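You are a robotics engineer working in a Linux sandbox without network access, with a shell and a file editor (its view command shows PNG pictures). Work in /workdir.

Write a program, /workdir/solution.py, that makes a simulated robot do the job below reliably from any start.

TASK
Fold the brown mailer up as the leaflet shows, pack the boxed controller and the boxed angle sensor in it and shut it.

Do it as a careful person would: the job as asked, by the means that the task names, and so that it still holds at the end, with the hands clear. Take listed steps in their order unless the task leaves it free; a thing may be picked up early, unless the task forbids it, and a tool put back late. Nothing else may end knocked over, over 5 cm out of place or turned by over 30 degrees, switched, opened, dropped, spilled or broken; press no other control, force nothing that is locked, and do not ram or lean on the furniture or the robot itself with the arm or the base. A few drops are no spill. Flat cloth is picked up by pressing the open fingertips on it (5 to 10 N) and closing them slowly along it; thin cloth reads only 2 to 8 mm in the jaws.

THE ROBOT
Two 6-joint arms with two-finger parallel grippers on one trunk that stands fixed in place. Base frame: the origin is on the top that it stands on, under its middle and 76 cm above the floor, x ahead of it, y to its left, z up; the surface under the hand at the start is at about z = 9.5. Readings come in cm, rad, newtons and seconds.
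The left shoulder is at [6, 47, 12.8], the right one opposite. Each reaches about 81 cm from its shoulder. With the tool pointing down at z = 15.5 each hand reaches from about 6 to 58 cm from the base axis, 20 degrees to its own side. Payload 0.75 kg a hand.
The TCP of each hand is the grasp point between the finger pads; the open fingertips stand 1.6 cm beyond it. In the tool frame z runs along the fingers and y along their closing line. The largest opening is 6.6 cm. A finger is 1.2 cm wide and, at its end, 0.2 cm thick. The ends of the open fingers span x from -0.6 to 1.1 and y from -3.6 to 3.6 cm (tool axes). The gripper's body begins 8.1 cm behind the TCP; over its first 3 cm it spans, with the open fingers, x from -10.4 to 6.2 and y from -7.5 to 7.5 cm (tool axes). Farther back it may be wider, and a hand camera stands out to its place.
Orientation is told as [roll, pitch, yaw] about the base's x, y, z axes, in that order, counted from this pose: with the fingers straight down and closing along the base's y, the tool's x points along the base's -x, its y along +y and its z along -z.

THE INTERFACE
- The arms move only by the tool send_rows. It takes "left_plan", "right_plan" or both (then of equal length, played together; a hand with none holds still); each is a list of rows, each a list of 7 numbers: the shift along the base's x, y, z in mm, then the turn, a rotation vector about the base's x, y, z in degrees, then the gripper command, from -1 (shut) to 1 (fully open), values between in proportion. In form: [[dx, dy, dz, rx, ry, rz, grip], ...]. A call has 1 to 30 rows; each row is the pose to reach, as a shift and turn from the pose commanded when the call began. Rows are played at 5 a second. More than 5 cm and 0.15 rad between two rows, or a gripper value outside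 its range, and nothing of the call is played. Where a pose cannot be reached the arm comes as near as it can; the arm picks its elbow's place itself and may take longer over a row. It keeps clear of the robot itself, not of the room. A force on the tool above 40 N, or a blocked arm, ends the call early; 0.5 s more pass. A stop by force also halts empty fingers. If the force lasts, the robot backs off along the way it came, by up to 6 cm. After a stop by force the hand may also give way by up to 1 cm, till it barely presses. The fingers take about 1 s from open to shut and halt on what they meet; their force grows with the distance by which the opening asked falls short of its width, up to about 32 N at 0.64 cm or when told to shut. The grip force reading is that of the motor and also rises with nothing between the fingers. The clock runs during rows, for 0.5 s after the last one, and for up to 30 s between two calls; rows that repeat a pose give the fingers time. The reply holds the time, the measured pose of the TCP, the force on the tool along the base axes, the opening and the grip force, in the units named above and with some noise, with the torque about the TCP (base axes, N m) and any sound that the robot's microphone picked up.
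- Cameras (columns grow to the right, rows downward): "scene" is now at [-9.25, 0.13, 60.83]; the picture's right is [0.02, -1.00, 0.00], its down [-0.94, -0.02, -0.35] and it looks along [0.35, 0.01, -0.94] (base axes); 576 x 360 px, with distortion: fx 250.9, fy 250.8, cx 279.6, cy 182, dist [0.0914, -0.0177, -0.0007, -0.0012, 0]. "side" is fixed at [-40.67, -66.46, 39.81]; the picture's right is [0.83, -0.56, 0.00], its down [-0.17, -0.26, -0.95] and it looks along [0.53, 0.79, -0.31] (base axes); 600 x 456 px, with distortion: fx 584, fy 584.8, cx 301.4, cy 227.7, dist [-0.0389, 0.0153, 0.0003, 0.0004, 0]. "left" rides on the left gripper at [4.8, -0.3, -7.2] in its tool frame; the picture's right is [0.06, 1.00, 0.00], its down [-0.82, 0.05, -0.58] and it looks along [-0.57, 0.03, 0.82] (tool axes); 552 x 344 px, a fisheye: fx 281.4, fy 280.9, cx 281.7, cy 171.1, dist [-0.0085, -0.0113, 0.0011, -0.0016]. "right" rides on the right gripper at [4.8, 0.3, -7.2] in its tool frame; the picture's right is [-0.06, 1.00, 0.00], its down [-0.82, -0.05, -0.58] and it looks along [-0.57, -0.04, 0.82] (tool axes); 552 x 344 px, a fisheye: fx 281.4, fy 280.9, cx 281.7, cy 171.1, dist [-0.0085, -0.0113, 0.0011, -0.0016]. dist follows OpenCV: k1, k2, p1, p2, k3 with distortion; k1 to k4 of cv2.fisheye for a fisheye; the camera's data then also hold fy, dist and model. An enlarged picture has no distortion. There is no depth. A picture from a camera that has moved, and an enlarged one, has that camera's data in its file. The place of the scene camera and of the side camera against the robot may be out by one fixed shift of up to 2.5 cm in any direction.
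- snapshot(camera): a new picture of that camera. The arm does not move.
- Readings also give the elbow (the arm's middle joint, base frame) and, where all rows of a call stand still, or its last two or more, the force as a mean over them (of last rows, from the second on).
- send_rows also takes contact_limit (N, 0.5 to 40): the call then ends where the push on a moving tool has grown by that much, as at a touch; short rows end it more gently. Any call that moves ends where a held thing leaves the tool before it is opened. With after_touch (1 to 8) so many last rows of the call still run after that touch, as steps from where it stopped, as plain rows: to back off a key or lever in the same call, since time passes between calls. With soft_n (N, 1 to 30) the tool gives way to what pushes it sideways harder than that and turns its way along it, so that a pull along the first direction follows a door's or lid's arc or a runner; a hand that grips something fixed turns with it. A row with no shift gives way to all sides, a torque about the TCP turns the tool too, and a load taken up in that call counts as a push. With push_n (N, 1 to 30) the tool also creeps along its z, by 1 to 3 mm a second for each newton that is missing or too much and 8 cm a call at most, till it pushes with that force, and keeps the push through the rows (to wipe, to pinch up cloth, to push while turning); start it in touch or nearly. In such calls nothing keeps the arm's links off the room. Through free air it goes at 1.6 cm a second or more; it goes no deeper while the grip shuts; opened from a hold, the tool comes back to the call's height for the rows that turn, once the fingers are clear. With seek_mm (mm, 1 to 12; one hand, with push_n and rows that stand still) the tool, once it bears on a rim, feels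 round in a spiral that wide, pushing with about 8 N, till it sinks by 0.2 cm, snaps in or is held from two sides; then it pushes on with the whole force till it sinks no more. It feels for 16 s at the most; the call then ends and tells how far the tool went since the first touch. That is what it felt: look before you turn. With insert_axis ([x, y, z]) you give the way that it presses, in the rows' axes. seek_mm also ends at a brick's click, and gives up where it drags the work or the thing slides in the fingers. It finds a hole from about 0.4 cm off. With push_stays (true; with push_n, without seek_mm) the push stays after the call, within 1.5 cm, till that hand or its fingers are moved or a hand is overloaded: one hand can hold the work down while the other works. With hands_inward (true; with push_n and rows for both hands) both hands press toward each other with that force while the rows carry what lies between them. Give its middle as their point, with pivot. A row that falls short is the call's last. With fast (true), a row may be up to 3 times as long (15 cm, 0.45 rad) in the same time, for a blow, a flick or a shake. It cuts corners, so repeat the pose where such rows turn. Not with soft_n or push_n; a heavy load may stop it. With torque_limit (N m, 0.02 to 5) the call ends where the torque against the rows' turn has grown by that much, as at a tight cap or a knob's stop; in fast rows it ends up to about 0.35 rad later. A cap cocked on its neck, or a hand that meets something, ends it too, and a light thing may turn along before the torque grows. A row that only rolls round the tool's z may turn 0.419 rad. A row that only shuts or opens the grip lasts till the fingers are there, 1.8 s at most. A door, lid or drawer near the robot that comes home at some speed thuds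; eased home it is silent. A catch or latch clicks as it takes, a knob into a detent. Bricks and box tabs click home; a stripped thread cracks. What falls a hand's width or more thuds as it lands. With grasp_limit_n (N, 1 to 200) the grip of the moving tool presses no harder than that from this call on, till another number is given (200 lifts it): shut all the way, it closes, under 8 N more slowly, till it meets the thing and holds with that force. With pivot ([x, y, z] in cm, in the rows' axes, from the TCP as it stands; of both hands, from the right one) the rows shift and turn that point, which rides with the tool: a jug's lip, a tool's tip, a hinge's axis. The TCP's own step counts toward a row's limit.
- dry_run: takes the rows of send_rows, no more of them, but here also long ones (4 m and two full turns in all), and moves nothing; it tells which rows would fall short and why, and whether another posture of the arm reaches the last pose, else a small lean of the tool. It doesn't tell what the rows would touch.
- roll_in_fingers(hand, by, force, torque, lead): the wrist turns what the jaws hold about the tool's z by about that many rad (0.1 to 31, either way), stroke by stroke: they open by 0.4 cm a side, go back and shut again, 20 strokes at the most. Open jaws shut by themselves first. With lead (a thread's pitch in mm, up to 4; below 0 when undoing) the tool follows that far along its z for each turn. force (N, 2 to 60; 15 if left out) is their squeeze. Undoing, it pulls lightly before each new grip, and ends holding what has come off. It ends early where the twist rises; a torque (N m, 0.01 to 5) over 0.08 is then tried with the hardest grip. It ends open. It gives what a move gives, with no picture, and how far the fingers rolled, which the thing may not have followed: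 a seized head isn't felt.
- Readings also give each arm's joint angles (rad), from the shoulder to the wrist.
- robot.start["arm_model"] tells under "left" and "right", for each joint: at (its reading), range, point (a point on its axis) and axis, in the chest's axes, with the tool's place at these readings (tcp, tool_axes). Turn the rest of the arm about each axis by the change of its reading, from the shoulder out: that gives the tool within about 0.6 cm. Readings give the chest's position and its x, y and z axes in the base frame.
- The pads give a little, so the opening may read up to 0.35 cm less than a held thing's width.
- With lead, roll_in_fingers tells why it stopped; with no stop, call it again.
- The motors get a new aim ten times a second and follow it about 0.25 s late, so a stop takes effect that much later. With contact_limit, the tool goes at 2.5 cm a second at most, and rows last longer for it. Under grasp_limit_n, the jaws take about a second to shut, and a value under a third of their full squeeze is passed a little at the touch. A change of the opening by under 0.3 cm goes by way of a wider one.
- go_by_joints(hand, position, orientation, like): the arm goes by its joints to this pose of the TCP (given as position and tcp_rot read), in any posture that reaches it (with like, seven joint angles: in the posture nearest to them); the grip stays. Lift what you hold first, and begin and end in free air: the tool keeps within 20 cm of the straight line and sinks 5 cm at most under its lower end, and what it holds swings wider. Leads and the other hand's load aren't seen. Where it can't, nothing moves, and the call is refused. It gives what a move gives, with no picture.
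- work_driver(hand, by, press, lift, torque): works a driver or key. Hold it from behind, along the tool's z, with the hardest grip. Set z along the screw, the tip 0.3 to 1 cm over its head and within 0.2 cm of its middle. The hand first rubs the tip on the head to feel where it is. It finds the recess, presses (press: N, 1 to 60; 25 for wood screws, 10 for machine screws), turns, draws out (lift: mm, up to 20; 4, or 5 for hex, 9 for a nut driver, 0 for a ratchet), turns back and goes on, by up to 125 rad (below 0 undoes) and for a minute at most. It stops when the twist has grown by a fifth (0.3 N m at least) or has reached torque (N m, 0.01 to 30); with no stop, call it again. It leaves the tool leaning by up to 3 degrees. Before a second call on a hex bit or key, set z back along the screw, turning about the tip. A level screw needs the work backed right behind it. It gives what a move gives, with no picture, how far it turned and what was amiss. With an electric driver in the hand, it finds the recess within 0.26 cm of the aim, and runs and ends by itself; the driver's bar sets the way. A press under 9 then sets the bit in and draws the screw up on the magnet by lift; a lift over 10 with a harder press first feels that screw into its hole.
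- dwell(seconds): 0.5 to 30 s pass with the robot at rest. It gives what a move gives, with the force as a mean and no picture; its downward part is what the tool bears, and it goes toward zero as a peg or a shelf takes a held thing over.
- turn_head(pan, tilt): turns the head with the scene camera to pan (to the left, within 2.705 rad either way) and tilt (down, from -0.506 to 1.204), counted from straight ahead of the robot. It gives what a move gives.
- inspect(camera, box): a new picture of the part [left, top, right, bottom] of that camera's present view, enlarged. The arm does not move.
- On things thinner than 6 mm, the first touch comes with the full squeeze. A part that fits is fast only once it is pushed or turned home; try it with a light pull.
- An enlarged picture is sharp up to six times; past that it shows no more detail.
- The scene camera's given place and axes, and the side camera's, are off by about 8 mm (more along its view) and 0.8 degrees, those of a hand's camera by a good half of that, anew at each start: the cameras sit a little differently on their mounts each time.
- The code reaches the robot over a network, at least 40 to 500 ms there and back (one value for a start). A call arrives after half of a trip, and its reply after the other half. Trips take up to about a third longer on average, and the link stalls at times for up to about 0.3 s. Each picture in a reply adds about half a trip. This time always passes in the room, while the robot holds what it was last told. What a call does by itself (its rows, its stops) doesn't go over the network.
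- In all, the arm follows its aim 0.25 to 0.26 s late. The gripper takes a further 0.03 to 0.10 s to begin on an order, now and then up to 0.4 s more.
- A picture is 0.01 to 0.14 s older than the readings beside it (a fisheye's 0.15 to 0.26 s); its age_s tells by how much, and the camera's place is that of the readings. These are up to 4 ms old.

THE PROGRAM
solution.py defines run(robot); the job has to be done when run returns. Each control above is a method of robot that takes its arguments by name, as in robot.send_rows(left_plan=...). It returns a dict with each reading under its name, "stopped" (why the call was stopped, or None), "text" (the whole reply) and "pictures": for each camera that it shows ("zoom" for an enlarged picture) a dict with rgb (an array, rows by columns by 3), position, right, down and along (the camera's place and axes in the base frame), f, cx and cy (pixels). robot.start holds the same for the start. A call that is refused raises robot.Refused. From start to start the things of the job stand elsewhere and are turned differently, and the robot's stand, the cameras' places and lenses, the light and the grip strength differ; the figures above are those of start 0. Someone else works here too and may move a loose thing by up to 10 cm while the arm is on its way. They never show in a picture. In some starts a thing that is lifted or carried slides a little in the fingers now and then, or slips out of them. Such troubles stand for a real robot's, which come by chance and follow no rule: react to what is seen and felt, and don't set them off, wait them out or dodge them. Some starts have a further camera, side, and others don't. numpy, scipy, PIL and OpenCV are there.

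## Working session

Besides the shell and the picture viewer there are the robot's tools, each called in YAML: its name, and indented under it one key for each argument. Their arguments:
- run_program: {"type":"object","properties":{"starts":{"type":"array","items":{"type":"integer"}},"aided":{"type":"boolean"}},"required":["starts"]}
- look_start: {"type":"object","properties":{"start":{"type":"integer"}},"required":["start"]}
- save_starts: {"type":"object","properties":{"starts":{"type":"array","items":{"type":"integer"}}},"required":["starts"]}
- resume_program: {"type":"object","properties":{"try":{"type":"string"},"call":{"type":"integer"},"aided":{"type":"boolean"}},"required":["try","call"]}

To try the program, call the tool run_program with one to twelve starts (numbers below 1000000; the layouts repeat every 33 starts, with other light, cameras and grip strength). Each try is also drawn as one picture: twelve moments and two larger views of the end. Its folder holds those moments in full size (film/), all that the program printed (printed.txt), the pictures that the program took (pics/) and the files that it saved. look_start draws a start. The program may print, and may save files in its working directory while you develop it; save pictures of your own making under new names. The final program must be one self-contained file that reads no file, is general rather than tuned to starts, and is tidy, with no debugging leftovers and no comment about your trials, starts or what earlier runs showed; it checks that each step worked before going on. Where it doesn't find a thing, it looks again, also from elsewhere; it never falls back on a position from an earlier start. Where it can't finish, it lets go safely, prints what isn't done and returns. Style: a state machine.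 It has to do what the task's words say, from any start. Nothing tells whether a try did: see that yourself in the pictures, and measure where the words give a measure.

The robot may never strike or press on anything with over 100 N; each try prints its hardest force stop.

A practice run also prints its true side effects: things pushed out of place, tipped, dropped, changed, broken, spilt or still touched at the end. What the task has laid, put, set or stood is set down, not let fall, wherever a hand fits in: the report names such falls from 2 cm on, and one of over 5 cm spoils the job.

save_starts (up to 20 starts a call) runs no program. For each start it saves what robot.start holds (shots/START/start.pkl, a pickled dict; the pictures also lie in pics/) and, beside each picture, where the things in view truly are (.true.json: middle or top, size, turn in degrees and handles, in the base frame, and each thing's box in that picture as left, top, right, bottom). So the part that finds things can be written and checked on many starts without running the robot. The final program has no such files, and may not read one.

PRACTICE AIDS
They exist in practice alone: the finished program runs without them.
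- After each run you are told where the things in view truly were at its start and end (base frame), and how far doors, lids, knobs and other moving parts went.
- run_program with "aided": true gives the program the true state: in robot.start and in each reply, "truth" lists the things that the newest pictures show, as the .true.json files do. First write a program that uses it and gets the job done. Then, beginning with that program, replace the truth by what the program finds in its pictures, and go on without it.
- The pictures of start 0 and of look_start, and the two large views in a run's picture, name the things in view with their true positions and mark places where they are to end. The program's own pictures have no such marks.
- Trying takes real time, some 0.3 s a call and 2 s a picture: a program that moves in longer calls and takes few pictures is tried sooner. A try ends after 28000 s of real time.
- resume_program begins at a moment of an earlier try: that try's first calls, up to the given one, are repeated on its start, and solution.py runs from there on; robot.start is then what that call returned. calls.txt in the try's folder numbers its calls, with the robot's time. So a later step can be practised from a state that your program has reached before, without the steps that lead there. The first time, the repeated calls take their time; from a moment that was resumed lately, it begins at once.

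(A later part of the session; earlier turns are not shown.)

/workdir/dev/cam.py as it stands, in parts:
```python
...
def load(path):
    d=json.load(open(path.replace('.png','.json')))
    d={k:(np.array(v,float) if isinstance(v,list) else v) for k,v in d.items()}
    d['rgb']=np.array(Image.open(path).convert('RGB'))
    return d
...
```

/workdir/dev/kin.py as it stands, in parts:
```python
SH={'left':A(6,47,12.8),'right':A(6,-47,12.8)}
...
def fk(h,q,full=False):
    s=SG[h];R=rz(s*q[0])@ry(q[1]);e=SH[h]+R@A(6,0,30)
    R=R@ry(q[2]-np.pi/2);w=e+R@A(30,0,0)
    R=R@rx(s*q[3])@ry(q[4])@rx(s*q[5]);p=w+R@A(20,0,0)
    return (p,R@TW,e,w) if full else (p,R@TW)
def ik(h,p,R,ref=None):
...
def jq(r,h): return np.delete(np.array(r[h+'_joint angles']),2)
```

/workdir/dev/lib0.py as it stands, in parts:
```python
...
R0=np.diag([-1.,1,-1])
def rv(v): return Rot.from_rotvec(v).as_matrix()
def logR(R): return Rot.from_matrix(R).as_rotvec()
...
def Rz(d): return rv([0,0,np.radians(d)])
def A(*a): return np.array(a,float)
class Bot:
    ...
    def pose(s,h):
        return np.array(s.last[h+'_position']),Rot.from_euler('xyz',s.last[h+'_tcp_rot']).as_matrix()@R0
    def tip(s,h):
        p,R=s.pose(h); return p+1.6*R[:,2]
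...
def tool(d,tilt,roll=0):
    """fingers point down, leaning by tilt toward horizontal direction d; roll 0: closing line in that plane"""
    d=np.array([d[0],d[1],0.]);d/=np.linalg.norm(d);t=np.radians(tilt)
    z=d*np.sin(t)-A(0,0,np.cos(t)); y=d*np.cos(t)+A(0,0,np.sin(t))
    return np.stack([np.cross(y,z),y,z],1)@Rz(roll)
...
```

View /tmp/m.png

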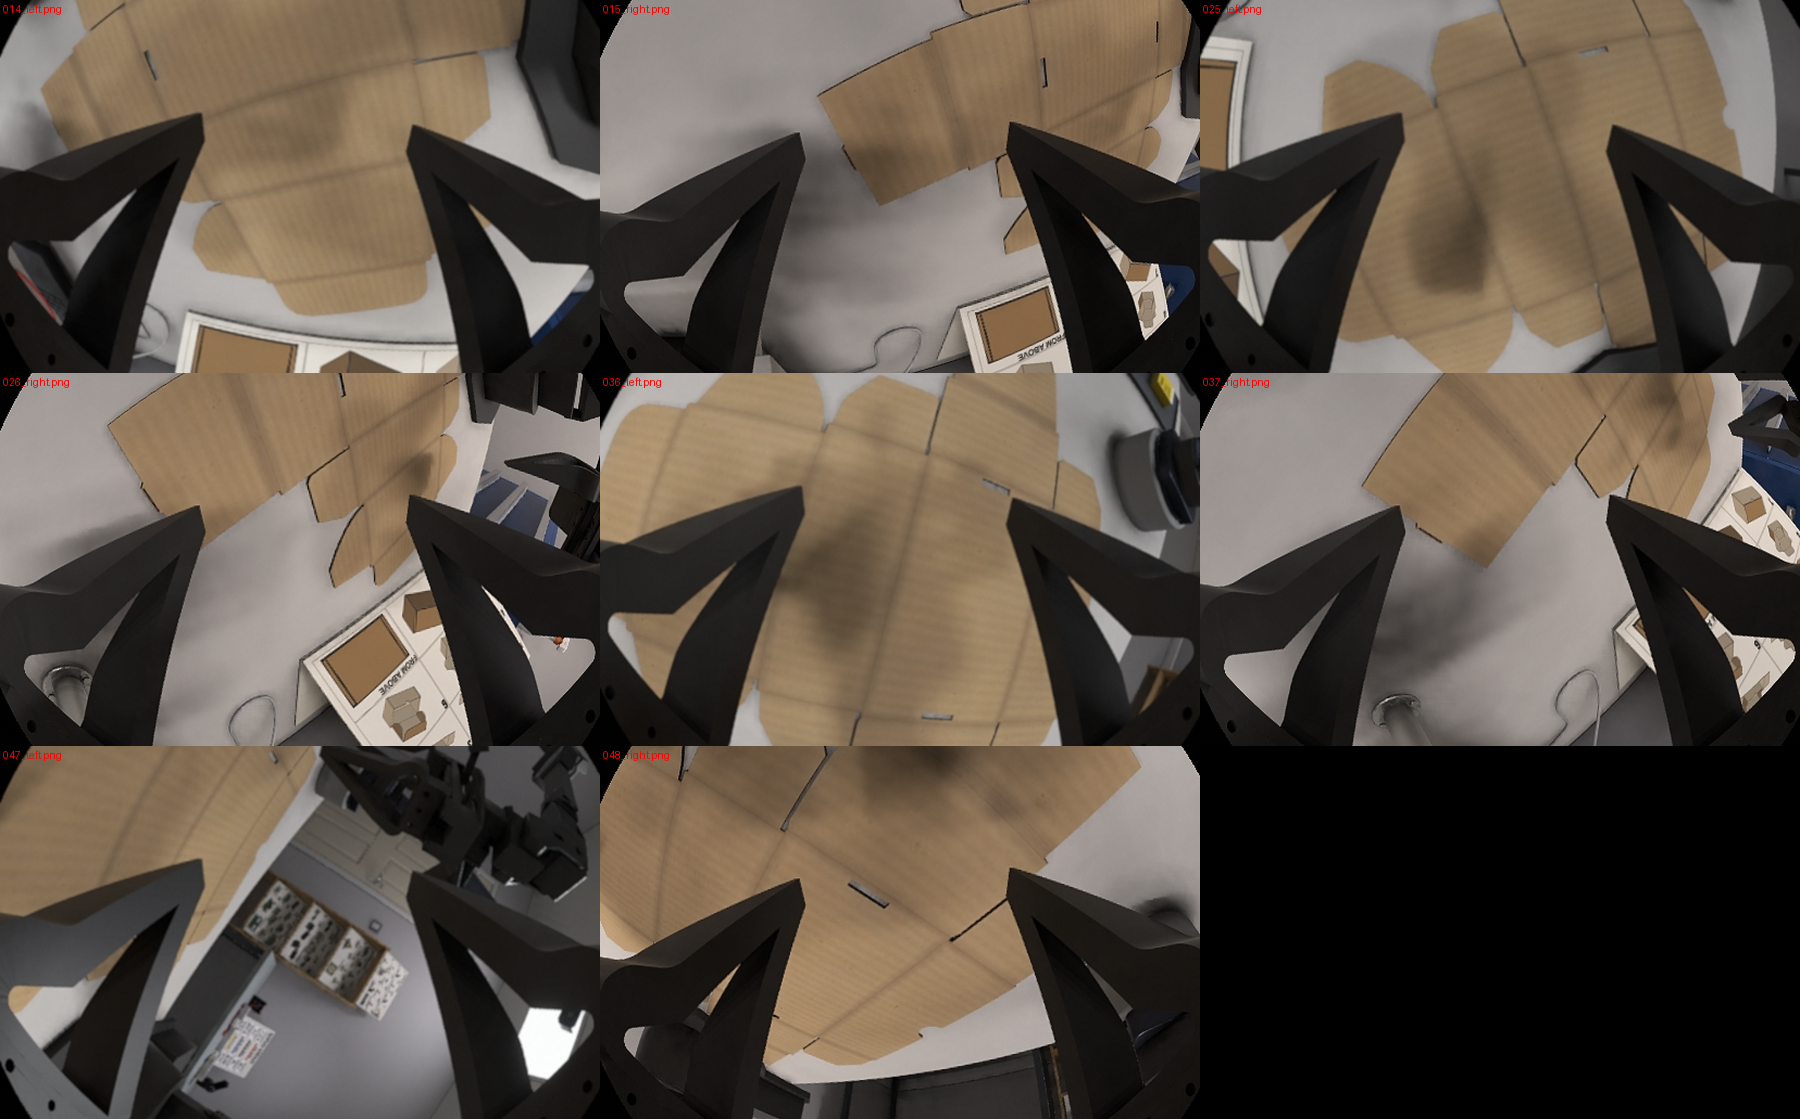

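```bash
cd /workdir; cat > dev/lib2.py <<'EOF'
import glob,copy
LO=A(-3.0,-1.78,0.07,-3.0,-1.78,-3.0); HI=A(3.0,1.19,3.05,3.0,2.15,3.0)
def eul(R): return [float(x) for x in Rot.from_matrix(R@R0).as_euler('xyz')]
class Arm:
    def __init__(s,h,r):
        s.h=h; s.q=jq(r,h); s.g=1.; s.anchor(*fk(h,s.q),s.q)
        s.c=np.zeros(6)
    def anchor(s,p,R,q):
        s.cmd=(p,R); s.qc=ik(s.h,p,R,q); s.qd=q.copy(); s.q=q.copy()
        c,w=s.model(q); s.s=np.clip((c-(q-s.qc))/w,-1,1)
        p,R=fk(s.h,q); s.des=(p+1.6*R[:,2],R)
    def model(s,q):
        p,R,e,w=fk(s.h,q,True); r=np.hypot(*(0.5*(p+w)-SH[s.h])[:2])
        return A(0,0.5*r,4.5,-1.5,3,0)*1e-3,A(3,5+0.27*r,8.5,2.5,4,3)*1e-3
    def command(s,tip,R):
        q=ik(s.h,tip-1.6*R[:,2],R,s.qd)
        if q is None or (q<LO).any() or (q>HI).any(): raise ValueError('out of reach %s %s %s'%(s.h,tip,q))
        s.s=np.clip(s.s+(q-s.qd)/0.002,-1,1); s.qd=q; s.des=(tip,R)
        c,w=s.model(q); s.qc=q-c-s.c+w*s.s
        return fk(s.h,s.qc)
    def learn(s,q,free):
        dq=q-s.q; s.q=q
        if free: s.c+=0.35*(q-s.qd)*(np.abs(dq)>0.004)
class Bot4(Bot):
    def __init__(s,robot,src=None):
        s.r=robot; s.last=robot.start; s.a={h:Arm(h,s.last) for h in SH}; s.log=[]; s.states={}; s.cams={}; s.mem={}
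        s.f=open('log.txt','w')
        t=robot.start['time_s']
        if t>0 and src:
            S=pickle.load(open(glob.glob('/workdir/runs/%s/state.pkl'%src)[0],'rb'))
            k=max(k for k in S if k<=t+0.01); s.states={a:b for a,b in S.items() if a<=k}
            for h in SH: s.a[h].__dict__.update(copy.deepcopy(S[k][h]))
            s.mem=S[k]['mem']
    def say(s,*a): print('%.0f'%s.last['time_s'],*a,file=s.f,flush=True)
    def keep(s): s.states[s.last['time_s']]=dict({h:copy.deepcopy(s.a[h].__dict__) for h in SH},mem=copy.deepcopy(s.mem))
    def show(s,tag='',hs=('left','right')):
        for h in hs:
            p,R=s.pose(h);c,C=s.a[h].des
            s.say(tag,h[0],'tip',s.tip(h),'err',s.tip(h)-c,'F',s.last[h+'_ft_force'],'w',s.last[h+'_grip_width'])
    def jump(s,h,tip,R):
        p=tip-1.6*R[:,2]; q=ik(h,p,R)
        s.last=s.r.go_by_joints(hand=h,position=p.tolist(),orientation=eul(R),like=np.insert(q,2,0).tolist())
        s.a[h].anchor(p,R,jq(s.last,h)); s.keep()
    def go(s,left=None,right=None,v=2.5,w=0.09,hold=0,free=True,**kw):
        W={h:x for h,x in (('left',left),('right',right)) if x is not None}
        W={h:(x if isinstance(x,list) else [x]) for h,x in W.items()}
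        n=max(len(x) for x in W.values())
        cur={h:(*s.a[h].des,s.a[h].g) for h in W}
        path={h:[] for h in W}
        for i in range(n):
            nx={h:W[h][min(i,len(W[h])-1)] for h in W}
            nx={h:tuple(cur[h][k] if nx[h][k] is None else nx[h][k] for k in range(3)) for h in W}
            m=max(max(np.linalg.norm(nx[h][0]-cur[h][0])/v,np.linalg.norm(logR(nx[h][1]@cur[h][1].T))/w) for h in W)
            m=max(1,int(np.ceil(m-1e-6)))
            for h in W:
                a,b=cur[h],nx[h];d=logR(b[1]@a[1].T)
                for k in range(1,m+1):
                    t=k/m;path[h].append((a[0]+t*(b[0]-a[0]),rv(d*t)@a[1],a[2]+t*(b[2]-a[2])))
            cur=nx
        for h in W: path[h]+=[path[h][-1]]*hold
        N=len(next(iter(path.values())))
        for i in range(0,N,30):
            plans={}
            for h in W:
                a=s.a[h];c,C=a.cmd;rows=[]
                for p,R,g in path[h][i:i+30]:
                    a.cmd=a.command(p,R);a.g=g
                    rows.append([*map(float,(a.cmd[0]-c)*10),*map(float,np.degrees(logR(a.cmd[1]@C.T))),float(np.clip(g,-1,1))])
                plans[h+'_plan']=rows
            s.last=s.r.send_rows(**plans,**kw)
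            ex=[l for l in s.last['text'].split('\n') if l and not l.startswith(('left_','right_','time_s','chest','head','left joints','right joints','stopped','stops so'))]
            if ex: s.say('TEXT',ex)
            for h in W:
                a=s.a[h];q=jq(s.last,h)
                s.log.append((h,s.last['time_s'],a.qc.copy(),q,a.qd.copy(),a.s.copy(),free,s.last[h+'_ft_force']))
                a.learn(q,free and not s.last['stopped'])
            if s.last['stopped'] or any('out of reach' in l for l in ex):
                s.say('STOP',s.last['stopped'])
                for h in W: s.a[h].anchor(*s.pose(h),jq(s.last,h))
                s.keep(); break
            s.keep()
        return s.last
    def F(s,h): return np.array(s.last[h+'_ft_force'])
    def touch(s,h,F=4,step=0.15,n=25,d=A(0,0,-1)):
        for i in range(n):
            s.go(**{h:(s.a[h].des[0]+step*d,None,None)},free=False)
            if -s.F(h)@d>F and i>0: break
        s.show('touch',[h]); return s.tip(h)
    def eyes(s):
        s.cams['scene']=s.r.snapshot(camera='scene')['pictures']['scene']
    def truth(s,P,cam='scene',half=12,tag=''):
        c=s.cams[cam]
        d=np.asarray(P,float)-c['position'];z=d@c['along']
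        x,y=d@c['right']/z,d@c['down']/z;k=1+c['dist'][0]*(x*x+y*y)
        u=c['f']*x*k+c['cx'];v=c['f']*y*k+c['cy'];r=half/z*c['f']
        H,Wd=c['rgb'].shape[:2]
        b=[max(0,int(u-r)),max(0,int(v-r*H/Wd)),min(Wd,int(u+r)),min(H,int(v+r*H/Wd))]
        r=s.r.inspect(camera=cam,box=b); o={}
        for t in r['truth']:
            if t['name']=='brown mailer': o['M']=(t['centre'],t['yaw'],t['tilt'])
            elif t['name'].startswith('brown mailer') and 'now' in t: o[t['name'][13:]]=t['now']
        s.say(tag,'TRUTH',{k:v for k,v in o.items() if k=='M' or abs(v)>0.4}); return o
    def done(s):
        pickle.dump(s.states,open('state.pkl','wb')); pickle.dump(s.log,open('log.pkl','wb')); s.f.close()
    def begin(s):
        for h in SH:
            p=s.tip(h); s.jump(h,A(p[0],p[1],max(p[2],24)),s.pose(h)[1])
def mailer(robot):
    t=[t for t in robot.start['truth'] if t['name']=='brown mailer'][0]
    return A(*t['centre'][:2],0),Rz(t['yaw'])
EOF
cat > dev/e.py <<'EOF'
def run(robot):
    b=Bot4(robot)
    try: exp(b,robot)
    finally: b.done()
def exp(b,robot):
    o,F=mailer(robot)
    M=lambda u,v,z:o+F@A(u,v,z)
    L=lambda p:F.T@(p-o)
    b.last=robot.turn_head(pan=0.3,tilt=1.204); b.eyes(); b.begin()
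    RR=tool(-F[:,1],15,0); f=3.3*RR[:,1]
    RR=RR@Rz(180)
    b.go(left=(M(2,0,22),R0,1),right=(A(16,-8,22),R0,1))
    b.go(left=(M(3,0,3),tool(F[:,0],30,180),1),right=(M(19,5.6,6)+f,RR,1))
    b.go(left=(M(3,0,2.6),None,1),right=(M(19,5.6,1.0)+f,RR,1),v=1)
    b.go(left=(M(3,0,3),tool(F[:,0],25,90),1))
    b.go(left=(M(3,0,1.2),None,1),v=1)
    b.touch('left',8)
    z=(b.touch('right',4,0.15)-f)[2]
    def look(tag):
        b.say(tag,L(b.tip('right')-f),F.T@b.F('right')); b.truth(M(14,0,2),tag=tag)
    b.go(right=(M(19,5.6,z)+f,RR,1),free=False)
    for v in (5,4.5,4.0,3.5):
        b.go(right=(M(19,v,z)+f,RR,1),v=0.25,free=False); b.say(v,L(b.tip('right')-f),F.T@b.F('right'))
    look('pushed'); robot.snapshot(camera='right')
    for dz in (0.5,1.2,2.5):
        b.go(right=(M(19,3.4,z+dz)+f,RR,1),v=0.3,free=False); look('up')
        robot.snapshot(camera='right')
EOF
cat dev/lib0.py dev/kin.py dev/lib2.py dev/e.py > solution.py; python3 - <<'EOF'
exec(open('/workdir/solution.py').read())
for o,y in (((10.4,21),-68),((10.2,20.3),-81)):
    F=Rz(y);o=A(*o,0);M=lambda u,v,z:o+F@A(u,v,z)
    for r in (0,180):
        RR=tool(-F[:,1],15,r); print(r,RR[:,0],ik('right',M(19,2.3,2),RR))
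    for r in (90,-90): RL=tool(F[:,0],25,r); print('L',r,RL[:,0],ik('left',M(3,0,2),RL))
EOF
```

```text
0 [ 0.37 -0.93  0.  ] [ 1.24  0.88  0.9   0.2   1.54 -0.74]
180 [-0.37  0.93  0.  ] [1.24 0.88 0.9  0.2  1.54 2.4 ]
L 90 [ 0.34 -0.84  0.42] [ 1.46 -0.13  2.58 -0.41  0.29 -2.5 ]
L -90 [-0.34  0.84 -0.42] [ 1.46 -0.13  2.58 -0.41  0.29  0.64]
0 [ 0.16 -0.99 -0.  ] [ 1.29  0.69  1.24  0.24  1.33 -0.52]
180 [-0.16  0.99  0.  ] [1.29 0.69 1.24 0.24 1.33 2.63]
L 90 [ 0.14 -0.9   0.42] [ 1.42 -0.12  2.57 -0.    0.25 -3.14]
L -90 [-0.14  0.9  -0.42] [ 1.42 -0.12  2.57 -0.    0.25  0.  ]
```

```bash
cd /workdir; sed -i 's/tool(F\[:,0\],25,90)/tool(F[:,0],25,-90)/; s/M(3,0,3),tool(F\[:,0\],30,180),1/M(3,0,5),tool(F[:,0],25,-90),1/; /b.go(left=(M(3,0,2.6)/s/left=(M(3,0,2.6),None,1),//' dev/e.py; cat dev/lib0.py dev/kin.py dev/lib2.py dev/e.py > solution.py
```

```text
(no output)
```

run_program:
  starts: [18,6]
  aided: true

```text
start 18: the program crashed; ended at 3 s after 3 calls; force stops 0; side effects: none; picture: runs/021_start18/film.png
truly, at the start (base frame, cm): brown mailer middle [10.4, 21.0, 0.1], turned -68.0 degrees; boxed controller middle [8.6, -22.5, 1.4], turned -96.0 degrees; brown mailer inside top [10.8, 21.2, 0.3], turned -68.0 degrees; boxed angle sensor middle [-0.1, -21.6, 1.4], turned -96.0 degrees; red battery lead middle [34.3, -5.0, 12.0]; red crocodile clip middle [40.9, -7.8, 20.3], turned -85.0 degrees; lead battery middle [44.3, -8.1, 14.9], turned -85.0 degrees; brown mailer right inner wall middle [17.2, 4.3, 0.1], turned to -0.0 degrees (shut 90.0, open 0.0); red motor switch middle [28.8, -21.0, 11.8], turned to 12.0 degrees (shut -12.0, open 12.0); brown mailer right wall top middle [15.9, 7.3, 0.1], turned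 to -0.0 degrees (shut 90.0, open 0.0); black switch box middle [28.8, -21.0, 10.5], turned -90.0 degrees; brown mailer right back ear middle [21.4, 14.7, 0.1], turned to 0.0 degrees (shut 90.0, open 0.0); brown mailer right lid wing middle [28.7, 18.1, 0.1], turned to 0.0 degrees (shut 90.0, open 0.0); grey usb cable middle [49.0, -1.1, 4.1]; brown mailer right outer wall middle [14.6, 10.5, 0.1], turned to -0.0 degrees (shut 90.0, open 0.0); black battery lead middle [40.1, -22.7, 13.5]
truly, at the end (base frame, cm): brown mailer middle [10.4, 21.0, 0.1], turned -68.0 degrees; boxed controller middle [8.6, -22.5, 1.4], turned -96.0 degrees; brown mailer inside top [10.8, 21.2, 0.3], turned -68.0 degrees; boxed angle sensor middle [-0.1, -21.6, 1.4], turned -96.0 degrees; red battery lead middle [34.3, -5.0, 12.0]; red crocodile clip middle [40.9, -7.8, 20.3], turned -85.0 degrees; lead battery middle [44.3, -8.1, 14.9], turned -85.0 degrees; brown mailer right inner wall middle [17.2, 4.3, 0.1], turned to -0.0 degrees (shut 90.0, open 0.0); brown mailer right wall top middle [15.9, 7.3, 0.1], turned to -0.0 degrees (shut 90.0, open 0.0); red motor switch middle [28.8, -21.0, 11.8], turned to 12.0 degrees (shut -12.0, open 12.0); brown mailer right back ear middle [21.4, 14.7, 0.1], turned to 0.0 degrees (shut 90.0, open 0.0); black switch box middle [28.8, -21.0, 10.5], turned -90.0 degrees; brown mailer right lid wing middle [28.7, 18.1, 0.1], turned to 0.0 degrees (shut 90.0, open 0.0); grey usb cable middle [49.0, -1.1, 4.1]; brown mailer right outer wall middle [14.6, 10.5, 0.1], turned to -0.0 degrees (shut 90.0, open 0.0); black battery lead middle [40.1, -22.7, 13.5]
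truly, parts that move: brown mailer right inner wall turns from 90 (shut) to 0 (open) degrees: -0 at the start, -0 to -0 on the way, -0 at the end; red motor switch turns from -12 (shut) to 12 (open) degrees: 12 at the start, 12 to 12 on the way, 12 at the end; brown mailer right wall top turns from 90 (shut) to 0 (open) degrees: -0 at the start, -0 to -0 on the way, -0 at the end; brown mailer right back ear turns from 90 (shut) to 0 (open) degrees: 0 at the start, 0 to 0 on the way, 0 at the end; brown mailer right lid wing turns from 90 (shut) to 0 (open) degrees: 0 at the start, 0 to 0 on the way, 0 at the end; brown mailer right outer wall turns from 90 (shut) to 0 (open) degrees: -0 at the start, -0 to -0 on the way, -0 at the end
Traceback (most recent call last):
  File "solution.py", line 230, in run
    try: exp(b,robot)
         ~~~^^^^^^^^^
  File "solution.py", line 236, in exp
    b.last=robot.turn_head(pan=0.3,tilt=1.204); b.eyes(); b.begin()
                                                          ~~~~~~~^^
  File "solution.py", line 224, in begin
    p=s.tip(h); s.jump(h,A(p[0],p[1],max(p[2],24)),s.pose(h)[1])
                ~~~~~~^^^^^^^^^^^^^^^^^^^^^^^^^^^^^^^^^^^^^^^^^^
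  File "solution.py", line 159, in jump
    s.last=s.r.go_by_joints(hand=h,position=p.tolist(),orientation=eul(R),like=np.insert(q,2,0).tolist())
                                                                               ~~~~~~~~~^^^^^^^
IndexError: index 2 is out of bounds for axis 0 with size 1

start 6: the program ran to its end; ended at 37 s after 38 calls; force stops 0; side effects: mailer is still touched; picture: runs/021_start6/film.png
truly, at the start (base frame, cm): brown mailer middle [10.2, 20.3, 0.1], turned -81.0 degrees; boxed controller middle [19.2, -19.4, 1.4], turned -35.0 degrees; brown mailer inside top [10.6, 20.3, 0.3], turned -81.0 degrees; boxed angle sensor middle [14.2, -26.6, 1.4], turned -35.0 degrees; red crocodile clip middle [40.9, -7.8, 20.3], turned -85.0 degrees; red battery lead middle [34.3, -5.0, 12.0]; lead battery middle [44.3, -8.1, 14.9], turned -85.0 degrees; mailer leaflet middle [48.7, 32.6, 13.3], turned -86.0 degrees; red motor switch middle [28.8, -21.0, 11.8], turned to 12.0 degrees (shut -12.0, open 12.0); black battery lead middle [40.1, -22.7, 13.5]; black switch box middle [28.8, -21.0, 10.5], turned -90.0 degrees; grey usb plug middle [47.6, -19.5, 11.7], turned 75.0 degrees; grey usb cable middle [49.0, -1.1, 4.1]; loose-ended white wire middle [40.4, -27.4, 12.0]; blue controller board middle [46.9, -24.5, 14.4], turned 57.0 degrees; thin red wire middle [42.2, -27.9, 11.8]
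truly, at the end (base frame, cm): brown mailer middle [10.3, 20.0, 0.1], turned -84.0 degrees; boxed controller middle [19.2, -19.4, 1.4], turned -35.0 degrees; brown mailer inside top [10.7, 20.0, 0.3], turned -84.0 degrees; boxed angle sensor middle [14.2, -26.6, 1.4], turned -35.0 degrees; brown mailer right inner wall middle [12.3, 2.0, 0.2], turned to -0.0 degrees (shut 90.0, open 0.0); brown mailer right wall top middle [11.9, 5.3, 0.2], turned to 0.2 degrees (shut 90.0, open 0.0); brown mailer front wall middle [2.3, 19.1, 0.1], turned to 0.1 degrees (shut 90.0, open 0.0); brown mailer right outer wall middle [11.5, 8.7, 0.1], turned to 0.3 degrees (shut 90.0, open 0.0); brown mailer back wall middle [18.2, 20.9, 0.1], turned to -0.0 degrees (shut 90.0, open 0.0); brown mailer right front ear middle [3.6, 9.1, 0.1], turned to 0.0 degrees (shut 90.0, open 0.0); brown mailer right back ear middle [19.2, 10.9, 0.1], turned to 0.0 degrees (shut 90.0, open 0.0); brown mailer left outer wall middle [9.0, 31.3, 0.1], turned to 0.0 degrees (shut 90.0, open 0.0); brown mailer left front ear middle [1.4, 29.1, 0.1], turned to 0.0 degrees (shut 90.0, open 0.0); brown mailer left back ear middle [16.9, 30.8, 0.1], turned to 0.0 degrees (shut 90.0, open 0.0); brown mailer lid middle [26.0, 21.7, 0.1], turned to 0.0 degrees (shut 90.0, open 0.0); brown mailer left wall top middle [8.6, 34.6, 0.1], turned to -0.0 degrees (shut 90.0, open 0.0)
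truly, parts that move: red motor switch turns from -12 (shut) to 12 (open) degrees: 12 at the start, 12 to 12 on the way, 12 at the end; brown mailer back wall turns from 90 (shut) to 0 (open) degrees: -0 at the start, -0 to -0 on the way, -0 at the end; brown mailer front wall turns from 90 (shut) to 0 (open) degrees: 0 at the start, 0 to 0.1 on the way, 0.1 at the end; brown mailer right outer wall turns from 90 (shut) to 0 (open) degrees: -0 at the start, -0 to 2.1 on the way, 0.3 at the end; brown mailer right back ear turns from 90 (shut) to 0 (open) degrees: 0 at the start, 0 to 0 on the way, 0 at the end; brown mailer right inner wall turns from 90 (shut) to 0 (open) degrees: -0 at the start, -0 to -0 on the way, -0 at the end; brown mailer right front ear turns from 90 (shut) to 0 (open) degrees: -0 at the start, -0 to -0 on the way, 0 at the end; brown mailer right wall top turns from 90 (shut) to 0 (open) degrees: -0 at the start, -0 to 0.2 on the way, 0.2 at the end
```

```bash
cd /workdir; cat runs/021_*/log.txt
```

```text
19 touch l tip [10.72 17.23  0.69] err [ 0.05 -0.11  0.24] F [0.4, 3.5, 12.7] w 6.6
26 touch r tip [15.71  1.89  0.64] err [ 0.15 -0.02 -0.01] F [1.0, -0.6, 6.0] w 6.63
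28 5 [19.04  5.1  -0.21] [-5.92  4.18 -0.4 ]
29 4.5 [18.97  4.57 -0.21] [-5.67  4.44 -0.3 ]
30 4.0 [19.07  4.38 -0.21] [-5.24  3.97 -0.5 ]
31 3.5 [19.18  4.08 -0.22] [-5.24  5.28 -0.1 ]
31 pushed [19.18  4.08 -0.22] [-5.24  5.28 -0.1 ]
31 pushed TRUTH {'M': ([10.2, 20.0, 0.1], -83.0, 0)}
33 up [19.2   3.81  0.11] [-0.63  2.43 -1.3 ]
33 up TRUTH {'M': ([10.3, 20.0, 0.1], -84.0, 0), 'right outer wall': 2.0}
34 up [19.09  3.46  0.96] [-1.33 -0.09 -2.  ]
34 up TRUTH {'M': ([10.3, 20.0, 0.1], -84.0, 0)}
37 up [19.1   3.31  2.14] [-0.69  0.11 -1.7 ]
37 up TRUTH {'M': ([10.3, 20.0, 0.1], -84.0, 0)}
```

```bash
cd /workdir; python3 - <<'EOF'
s=open('dev/lib2.py').read()
s=s.replace("""        for h in SH:
            p=s.tip(h); s.jump(h,A(p[0],p[1],max(p[2],24)),s.pose(h)[1])""","""        for h in SH:
            p,R=s.pose(h); s.jump(h,p+1.6*R[:,2],R)
        s.go(left=(A(18,28,22),R0,1),right=(A(18,-8,22),R0,1),v=3)""")
open('dev/lib2.py','w').write(s)
EOF
cat > dev/e.py <<'EOF'
def run(robot):
    b=Bot4(robot)
    try: exp(b,robot)
    finally: b.done()
def exp(b,robot):
    o,F=mailer(robot)
    tilt,push={10.4:(15,1.2),10.2:(30,1.2),12.3:(15,1.8)}[o[0]]
    M=lambda u,v,z:o+F@A(u,v,z)
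    L=lambda p:F.T@(p-o)
    b.last=robot.turn_head(pan=0.3,tilt=1.204); b.eyes(); b.begin()
    RL=tool(F[:,1],tilt,0); f=3.3*RL[:,1]
    RR=tool(A(-0.4,1),35,0); U=3
    b.go(left=(M(U,-12,6)+f,RL,1),right=(M(U+1,3.5,8),RR,-1))
    b.go(left=(M(U,-12,1)+f,RL,1),right=(M(U+1,3.5,1.4),RR,-1),v=1)
    b.touch('right',10)
    z=(b.touch('left',4,0.15)-f)[2]
    def look(tag):
        b.say(tag,L(b.tip('left')-f*(b.a['left'].g>0)),F.T@b.F('left')); b.truth(M(0,-6,2),tag=tag)
    b.go(left=(M(U,-11.1+push,z)+f,RL,1),v=0.25,free=False)
    look('pushed'); robot.snapshot(camera='left')
    def P(r,a): a=np.radians(a); return M(U,-4.85-r*np.cos(a),z+r*np.sin(a))
    for a in (5,14,25):
        b.go(left=(P(6.25,a)+F[:,1]*push+f,RL,1),v=0.3,free=False); look('up%d'%a)
        robot.snapshot(camera='left')
    b.go(left=(P(8.5,20)+f,RL,1),v=0.5); look('rel')
    RL=tool(F[:,1],45,0)
    b.go(left=[(P(9,25),RL,-1),(M(U,-13,1.0),RL,-1)],v=1); z=0.6
    cur=8
    for a in (45,70,90,115,140):
        b.go(left=[(P(5.6 if x<40 else 4.6,x),RL,-1) for x in range(cur,a,10)]+[(P(4.6,a),RL,-1)],v=0.8,free=False); look('at%d'%a)
        cur=max(8,a-50)
        b.go(left=[(P(5.6 if x<40 else 4.6,x),RL,-1) for x in range(a-10,cur-1,-10)]+[(P(6,cur),RL,-1)],v=1.2); look('rel%d'%a)
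        if a==90: b.last=robot.dwell(seconds=15); look('wait')
EOF
cat dev/lib0.py dev/kin.py dev/lib2.py dev/e.py > solution.py; cat > dev/fake.py <<'EOF'
import sys,pickle,numpy as np,os
os.chdir('/tmp')
src=open('/workdir/solution.py').read(); G={}; exec(src,G)
import json,glob
class Fake:
    class Refused(Exception): pass
    def __init__(s,n):
        s.start=pickle.load(open('/workdir/shots/%d/start.pkl'%n,'rb'))
        t=json.load(open(glob.glob('/workdir/shots/%d/pics/*scene.true.json'%n)[0]))
        s.start['truth']=t if isinstance(t,list) else t['things']
        s.r=dict(s.start); s.r['text']=''; s.P={}
        for h in ('left','right'):
            s.P[h]=(np.array(s.r[h+'_position']),G['Rot'].from_euler('xyz',s.r[h+'_tcp_rot']).as_matrix()@G['R0'])
    def set(s,h,p,R):
        s.P[h]=(p,R); q=G['ik'](h,p,R,G['jq'](s.r,h))
        s.r[h+'_position']=p.tolist(); s.r[h+'_tcp_rot']=G['eul'](R); s.r[h+'_joint angles']=np.insert(q,2,0).tolist()
        s.r[h+'_ft_force']=[0,0,max(0,(0.7-(p+1.6*R[:,2])[2]+3.3*abs(R[2,1])*(s.r[h+'_grip_width']>3))*30)]
    def out(s,dt): s.r['time_s']+=dt; return dict(s.r)
    def go_by_joints(s,hand,position,orientation,like=None):
        s.set(hand,np.array(position),G['Rot'].from_euler('xyz',orientation).as_matrix()@G['R0']); return s.out(1)
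    def send_rows(s,left_plan=None,right_plan=None,**k):
        for h,pl in (('left',left_plan),('right',right_plan)):
            if pl is None: continue
            p,R=s.P[h]; a=np.array([[0]*7]+pl); n=len(pl)
            assert np.linalg.norm(np.diff(a[:,:3],axis=0),axis=1).max()<50,'step'
            Rs=[G['rv'](np.radians(x[3:6])) for x in a]
            assert max(np.linalg.norm(G['logR'](x@y.T)) for x,y in zip(Rs,Rs[1:]))<0.15,'turn'
            s.r[h+'_grip_width']=3.3*(pl[-1][6]+1)
            for x,Rr in zip(a,Rs): s.set(h,p+x[:3]/10,Rr@R)
        return s.out(0.2*n+0.7)
    def turn_head(s,**k): return s.out(1)
    def dwell(s,seconds): return s.out(seconds)
    def snapshot(s,camera): return s.out(0.3)
    def inspect(s,camera,box): r=s.out(0.3); r['pictures']=dict(zoom=r['pictures'][camera]); return r
for n in sys.argv[1:]:
    r=Fake(int(n)); G['run'](r); print(n,'ok',r.r['time_s'])
EOF
python3 dev/fake.py 18 6 21
```

```text
18 ok 79.19999999999996
6 ok 79.79999999999997
21 ok 81.69999999999996
```

run_program:
  starts: [18,6,21]
  aided: true

```text
start 18: the program crashed; ended at 74 s after 75 calls; force stops 2, the hardest at 46 N; side effects: none; picture: runs/022_start18/film.png
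truly, at the start (base frame, cm): brown mailer middle [10.4, 21.0, 0.1], turned -68.0 degrees; boxed controller middle [8.6, -22.5, 1.4], turned -96.0 degrees; brown mailer inside top [10.8, 21.2, 0.3], turned -68.0 degrees; boxed angle sensor middle [-0.1, -21.6, 1.4], turned -96.0 degrees; red battery lead middle [34.3, -5.0, 12.0]; red crocodile clip middle [40.9, -7.8, 20.3], turned -85.0 degrees; lead battery middle [44.3, -8.1, 14.9], turned -85.0 degrees; brown mailer right inner wall middle [17.2, 4.3, 0.1], turned to -0.0 degrees (shut 90.0, open 0.0); red motor switch middle [28.8, -21.0, 11.8], turned to 12.0 degrees (shut -12.0, open 12.0); brown mailer right wall top middle [15.9, 7.3, 0.1], turned to -0.0 degrees (shut 90.0, open 0.0); black switch box middle [28.8, -21.0, 10.5], turned -90.0 degrees; brown mailer right back ear middle [21.4, 14.7, 0.1], turned to 0.0 degrees (shut 90.0, open 0.0); brown mailer right lid wing middle [28.7, 18.1, 0.1], turned to 0.0 degrees (shut 90.0, open 0.0); grey usb cable middle [49.0, -1.1, 4.1]; brown mailer right outer wall middle [14.6, 10.5, 0.1], turned to -0.0 degrees (shut 90.0, open 0.0); black battery lead middle [40.1, -22.7, 13.5]
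truly, at the end (base frame, cm): brown mailer middle [10.4, 21.0, 0.1], turned -68.0 degrees; boxed controller middle [8.6, -22.5, 1.4], turned -96.0 degrees; brown mailer inside top [10.8, 21.2, 0.3], turned -68.0 degrees; boxed angle sensor middle [-0.1, -21.6, 1.4], turned -96.0 degrees; brown mailer right wall top middle [15.9, 7.3, 0.1], turned to -0.0 degrees (shut 90.0, open 0.0); brown mailer right outer wall middle [14.6, 10.5, 0.1], turned to -0.0 degrees (shut 90.0, open 0.0); brown mailer right inner wall middle [17.2, 4.3, 0.1], turned to -0.0 degrees (shut 90.0, open 0.0); brown mailer right back ear middle [21.4, 14.7, 0.1], turned to 0.0 degrees (shut 90.0, open 0.0); brown mailer front wall middle [3.0, 18.0, 0.1], turned to 0.0 degrees (shut 90.0, open 0.0); brown mailer right front ear middle [6.9, 8.8, 0.1], turned to -0.0 degrees (shut 90.0, open 0.0); brown mailer right lid wing middle [28.7, 18.1, 0.1], turned to 0.0 degrees (shut 90.0, open 0.0); brown mailer left front ear middle [-0.6, 27.4, 0.1], turned to -0.0 degrees (shut 90.0, open 0.0); brown mailer back wall middle [17.8, 24.0, 0.1], turned to -0.0 degrees (shut 90.0, open 0.0); red battery lead middle [34.3, -5.0, 12.0]; brown mailer left outer wall middle [6.1, 31.6, 0.1], turned to -0.0 degrees (shut 90.0, open 0.0); brown mailer lid middle [25.1, 27.0, 0.1], turned to -0.0 degrees (shut 90.0, open 0.0)
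truly, parts that move: brown mailer right inner wall turns from 90 (shut) to 0 (open) degrees: -0 at the start, -0 to -0 on the way, -0 at the end; red motor switch turns from -12 (shut) to 12 (open) degrees: 12 at the start, 12 to 12 on the way, 12 at the end; brown mailer right wall top turns from 90 (shut) to 0 (open) degrees: -0 at the start, -0 to -0 on the way, -0 at the end; brown mailer right back ear turns from 90 (shut) to 0 (open) degrees: 0 at the start, 0 to 0 on the way, 0 at the end; brown mailer right lid wing turns from 90 (shut) to 0 (open) degrees: 0 at the start, 0 to 0 on the way, 0 at the end; brown mailer right outer wall turns from 90 (shut) to 0 (open) degrees: -0 at the start, -0 to -0 on the way, -0 at the end; brown mailer back wall turns from 90 (shut) to 0 (open) degrees: -0 at the start, -0 to -0 on the way, -0 at the end; brown mailer left back ear turns from 90 (shut) to 0 (open) degrees: 0 at the start, 0 to 0 on the way, 0 at the end
Traceback (most recent call last):
  File "solution.py", line 231, in run
    try: exp(b,robot)
         ~~~^^^^^^^^^
  File "solution.py", line 260, in exp
    b.go(left=[(P(5.6 if x<40 else 4.6,x),RL,-1) for x in range(a-10,cur-1,-10)]+[(P(6,cur),RL,-1)],v=1.2); look('rel%d'%a)
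    ~~~~^^^^^^^^^^^^^^^^^^^^^^^^^^^^^^^^^^^^^^^^^^^^^^^^^^^^^^^^^^^^^^^^^^^^^^^^^^^^^^^^^^^^^^^^^^^^^^^^^^
  File "solution.py", line 187, in go
    s.last=s.r.send_rows(**plans,**kw)
           ~~~~~~~~~~~~~^^^^^^^^^^^^^^
Refused: row 1 steps farther than a row can; nothing moved

start 6: the program ran to its end; ended at 94 s after 70 calls; force stops 0; side effects: mailer is still touched; picture: runs/022_start6/film.png
truly, at the start (base frame, cm): brown mailer middle [10.2, 20.3, 0.1], turned -81.0 degrees; boxed controller middle [19.2, -19.4, 1.4], turned -35.0 degrees; brown mailer inside top [10.6, 20.3, 0.3], turned -81.0 degrees; boxed angle sensor middle [14.2, -26.6, 1.4], turned -35.0 degrees; red crocodile clip middle [40.9, -7.8, 20.3], turned -85.0 degrees; red battery lead middle [34.3, -5.0, 12.0]; lead battery middle [44.3, -8.1, 14.9], turned -85.0 degrees; mailer leaflet middle [48.7, 32.6, 13.3], turned -86.0 degrees; red motor switch middle [28.8, -21.0, 11.8], turned to 12.0 degrees (shut -12.0, open 12.0); black battery lead middle [40.1, -22.7, 13.5]; black switch box middle [28.8, -21.0, 10.5], turned -90.0 degrees; grey usb plug middle [47.6, -19.5, 11.7], turned 75.0 degrees; grey usb cable middle [49.0, -1.1, 4.1]; loose-ended white wire middle [40.4, -27.4, 12.0]; blue controller board middle [46.9, -24.5, 14.4], turned 57.0 degrees; thin red wire middle [42.2, -27.9, 11.8]
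truly, at the end (base frame, cm): brown mailer middle [10.4, 20.8, 0.1], turned -81.0 degrees; boxed controller middle [19.2, -19.4, 1.4], turned -35.0 degrees; brown mailer inside top [10.8, 20.9, 0.3], turned -81.0 degrees; boxed angle sensor middle [14.2, -26.6, 1.4], turned -35.0 degrees; brown mailer right back ear middle [19.7, 12.1, 0.1], turned to 0.0 degrees (shut 90.0, open 0.0); brown mailer back wall middle [18.4, 22.0, 0.1], turned to 0.0 degrees (shut 90.0, open 0.0); brown mailer right outer wall middle [12.1, 9.6, 0.1], turned to 0.0 degrees (shut 90.0, open 0.0); brown mailer front wall middle [2.6, 19.6, 0.1], turned to -0.0 degrees (shut 90.0, open 0.0); brown mailer right front ear middle [4.2, 9.7, 0.1], turned to 0.0 degrees (shut 90.0, open 0.0); brown mailer right wall top middle [12.6, 6.2, 0.1], turned to -0.0 degrees (shut 90.0, open 0.0); brown mailer right lid wing middle [27.5, 13.8, 0.1], turned to 0.0 degrees (shut 90.0, open 0.0); brown mailer lid middle [26.1, 23.2, 0.1], turned to -0.0 degrees (shut 90.0, open 0.0); brown mailer right inner wall middle [13.1, 2.9, 0.1], turned to -0.0 degrees (shut 90.0, open 0.0); brown mailer left back ear middle [16.7, 31.9, 0.1], turned to 0.1 degrees (shut 90.0, open 0.0); brown mailer left front ear middle [1.2, 29.6, 0.1], turned to -0.0 degrees (shut 90.0, open 0.0); brown mailer left outer wall middle [8.7, 32.1, 0.1], turned to 0.1 degrees (shut 90.0, open 0.0)
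truly, parts that move: red motor switch turns from -12 (shut) to 12 (open) degrees: 12 at the start, 12 to 12 on the way, 12 at the end; brown mailer left back ear turns from 90 (shut) to 0 (open) degrees: 0 at the start, 0 to 0.1 on the way, 0.1 at the end; brown mailer back wall turns from 90 (shut) to 0 (open) degrees: -0 at the start, -0 to -0 on the way, 0 at the end; brown mailer left lid wing turns from 90 (shut) to 0 (open) degrees: 0 at the start, 0 to 0 on the way, 0 at the end; brown mailer lid turns from 90 (shut) to 0 (open) degrees: -0 at the start, -0 to -0 on the way, -0 at the end; brown mailer left outer wall turns from 90 (shut) to 0 (open) degrees: -0 at the start, -0 to 0.2 on the way, 0.1 at the end; brown mailer right inner wall turns from 90 (shut) to 0 (open) degrees: -0 at the start, -0 to -0 on the way, -0 at the end; brown mailer left wall top turns from 90 (shut) to 0 (open) degrees: -0 at the start, -0 to -0 on the way, -0 at the end

start 21: the program crashed; ended at 60 s after 73 calls; force stops 0; side effects: none; picture: runs/022_start21/film.png
truly, at the start (base frame, cm): brown mailer middle [12.3, 13.7, 0.1], turned -84.0 degrees; boxed controller middle [15.9, -24.1, 1.4], turned -155.0 degrees; brown mailer inside top [12.7, 13.8, 0.3], turned -84.0 degrees; boxed angle sensor middle [12.2, -16.2, 1.4], turned -155.0 degrees; red crocodile clip middle [40.9, -7.8, 20.3], turned -85.0 degrees; red motor switch middle [28.8, -21.0, 11.8], turned to 12.0 degrees (shut -12.0, open 12.0); black switch box middle [28.8, -21.0, 10.5], turned -90.0 degrees; black battery lead middle [40.1, -22.7, 13.5]; red battery lead middle [34.3, -5.0, 12.0]; lead battery middle [44.3, -8.1, 14.9], turned -85.0 degrees; loose-ended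 white wire middle [40.4, -27.4, 12.0]; thin red wire middle [42.2, -27.9, 11.8]; brown mailer tuck flap middle [35.5, 16.4, 0.1], turned to -0.0 degrees (shut 90.0, open 0.0); grey usb plug middle [47.6, -19.5, 11.7], turned 75.0 degrees; mailer leaflet middle [48.9, 30.8, 13.3], turned -89.0 degrees; blue controller board middle [46.9, -24.5, 14.4], turned 57.0 degrees
truly, at the end (base frame, cm): brown mailer middle [12.3, 13.7, 0.1], turned -84.0 degrees; boxed controller middle [15.9, -24.1, 1.4], turned -155.0 degrees; brown mailer inside top [12.7, 13.8, 0.3], turned -84.0 degrees; boxed angle sensor middle [12.2, -16.2, 1.4], turned -155.0 degrees; brown mailer back wall middle [20.2, 14.6, 0.1], turned to -0.0 degrees (shut 90.0, open 0.0); brown mailer right back ear middle [21.2, 4.6, 0.1], turned to 0.0 degrees (shut 90.0, open 0.0); brown mailer right outer wall middle [13.5, 2.5, 0.1], turned to -0.0 degrees (shut 90.0, open 0.0); brown mailer right wall top middle [13.9, -0.9, 0.1], turned to -0.0 degrees (shut 90.0, open 0.0); brown mailer front wall middle [4.3, 12.9, 0.1], turned to 0.0 degrees (shut 90.0, open 0.0); brown mailer right front ear middle [5.6, 2.9, 0.1], turned to -0.0 degrees (shut 90.0, open 0.0); brown mailer right lid wing middle [29.1, 6.1, 0.1], turned to 0.0 degrees (shut 90.0, open 0.0); brown mailer lid middle [28.0, 15.5, 0.1], turned to -0.0 degrees (shut 90.0, open 0.0); brown mailer right inner wall middle [14.3, -4.2, 0.1], turned to -0.0 degrees (shut 90.0, open 0.0); brown mailer left back ear middle [18.9, 24.6, 0.1], turned to 0.0 degrees (shut 90.0, open 0.0); brown mailer left outer wall middle [11.0, 25.0, 0.1], turned to -0.0 degrees (shut 90.0, open 0.0); brown mailer left front ear middle [3.3, 22.8, 0.1], turned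 to -0.0 degrees (shut 90.0, open 0.0)
truly, parts that move: red motor switch turns from -12 (shut) to 12 (open) degrees: 12 at the start, 12 to 12 on the way, 12 at the end; brown mailer tuck flap turns from 90 (shut) to 0 (open) degrees: -0 at the start, -0 to -0 on the way, -0 at the end; brown mailer left back ear turns from 90 (shut) to 0 (open) degrees: 0 at the start, 0 to 0 on the way, 0 at the end; brown mailer right inner wall turns from 90 (shut) to 0 (open) degrees: -0 at the start, -0 to -0 on the way, -0 at the end; brown mailer left wall top turns from 90 (shut) to 0 (open) degrees: -0 at the start, -0 to -0 on the way, -0 at the end; brown mailer left lid wing turns from 90 (shut) to 0 (open) degrees: 0 at the start, 0 to 0 on the way, 0 at the end; brown mailer left outer wall turns from 90 (shut) to 0 (open) degrees: -0 at the start, -0 to -0 on the way, -0 at the end; brown mailer right wall top turns from 90 (shut) to 0 (open) degrees: -0 at the start, -0 to -0 on the way, -0 at the end
Traceback (most recent call last):
  File "solution.py", line 231, in run
    try: exp(b,robot)
         ~~~^^^^^^^^^
  File "solution.py", line 258, in exp
    b.go(left=[(P(5.6 if x<40 else 4.6,x),RL,-1) for x in range(cur,a,10)]+[(P(4.6,a),RL,-1)],v=0.8,free=False); look('at%d'%a)
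    ~~~~^^^^^^^^^^^^^^^^^^^^^^^^^^^^^^^^^^^^^^^^^^^^^^^^^^^^^^^^^^^^^^^^^^^^^^^^^^^^^^^^^^^^^^^^^^^^^^^^^^^^^^^
  File "solution.py", line 187, in go
    s.last=s.r.send_rows(**plans,**kw)
           ~~~~~~~~~~~~~^^^^^^^^^^^^^^
Refused: row 1 steps farther than a row can; nothing moved
```

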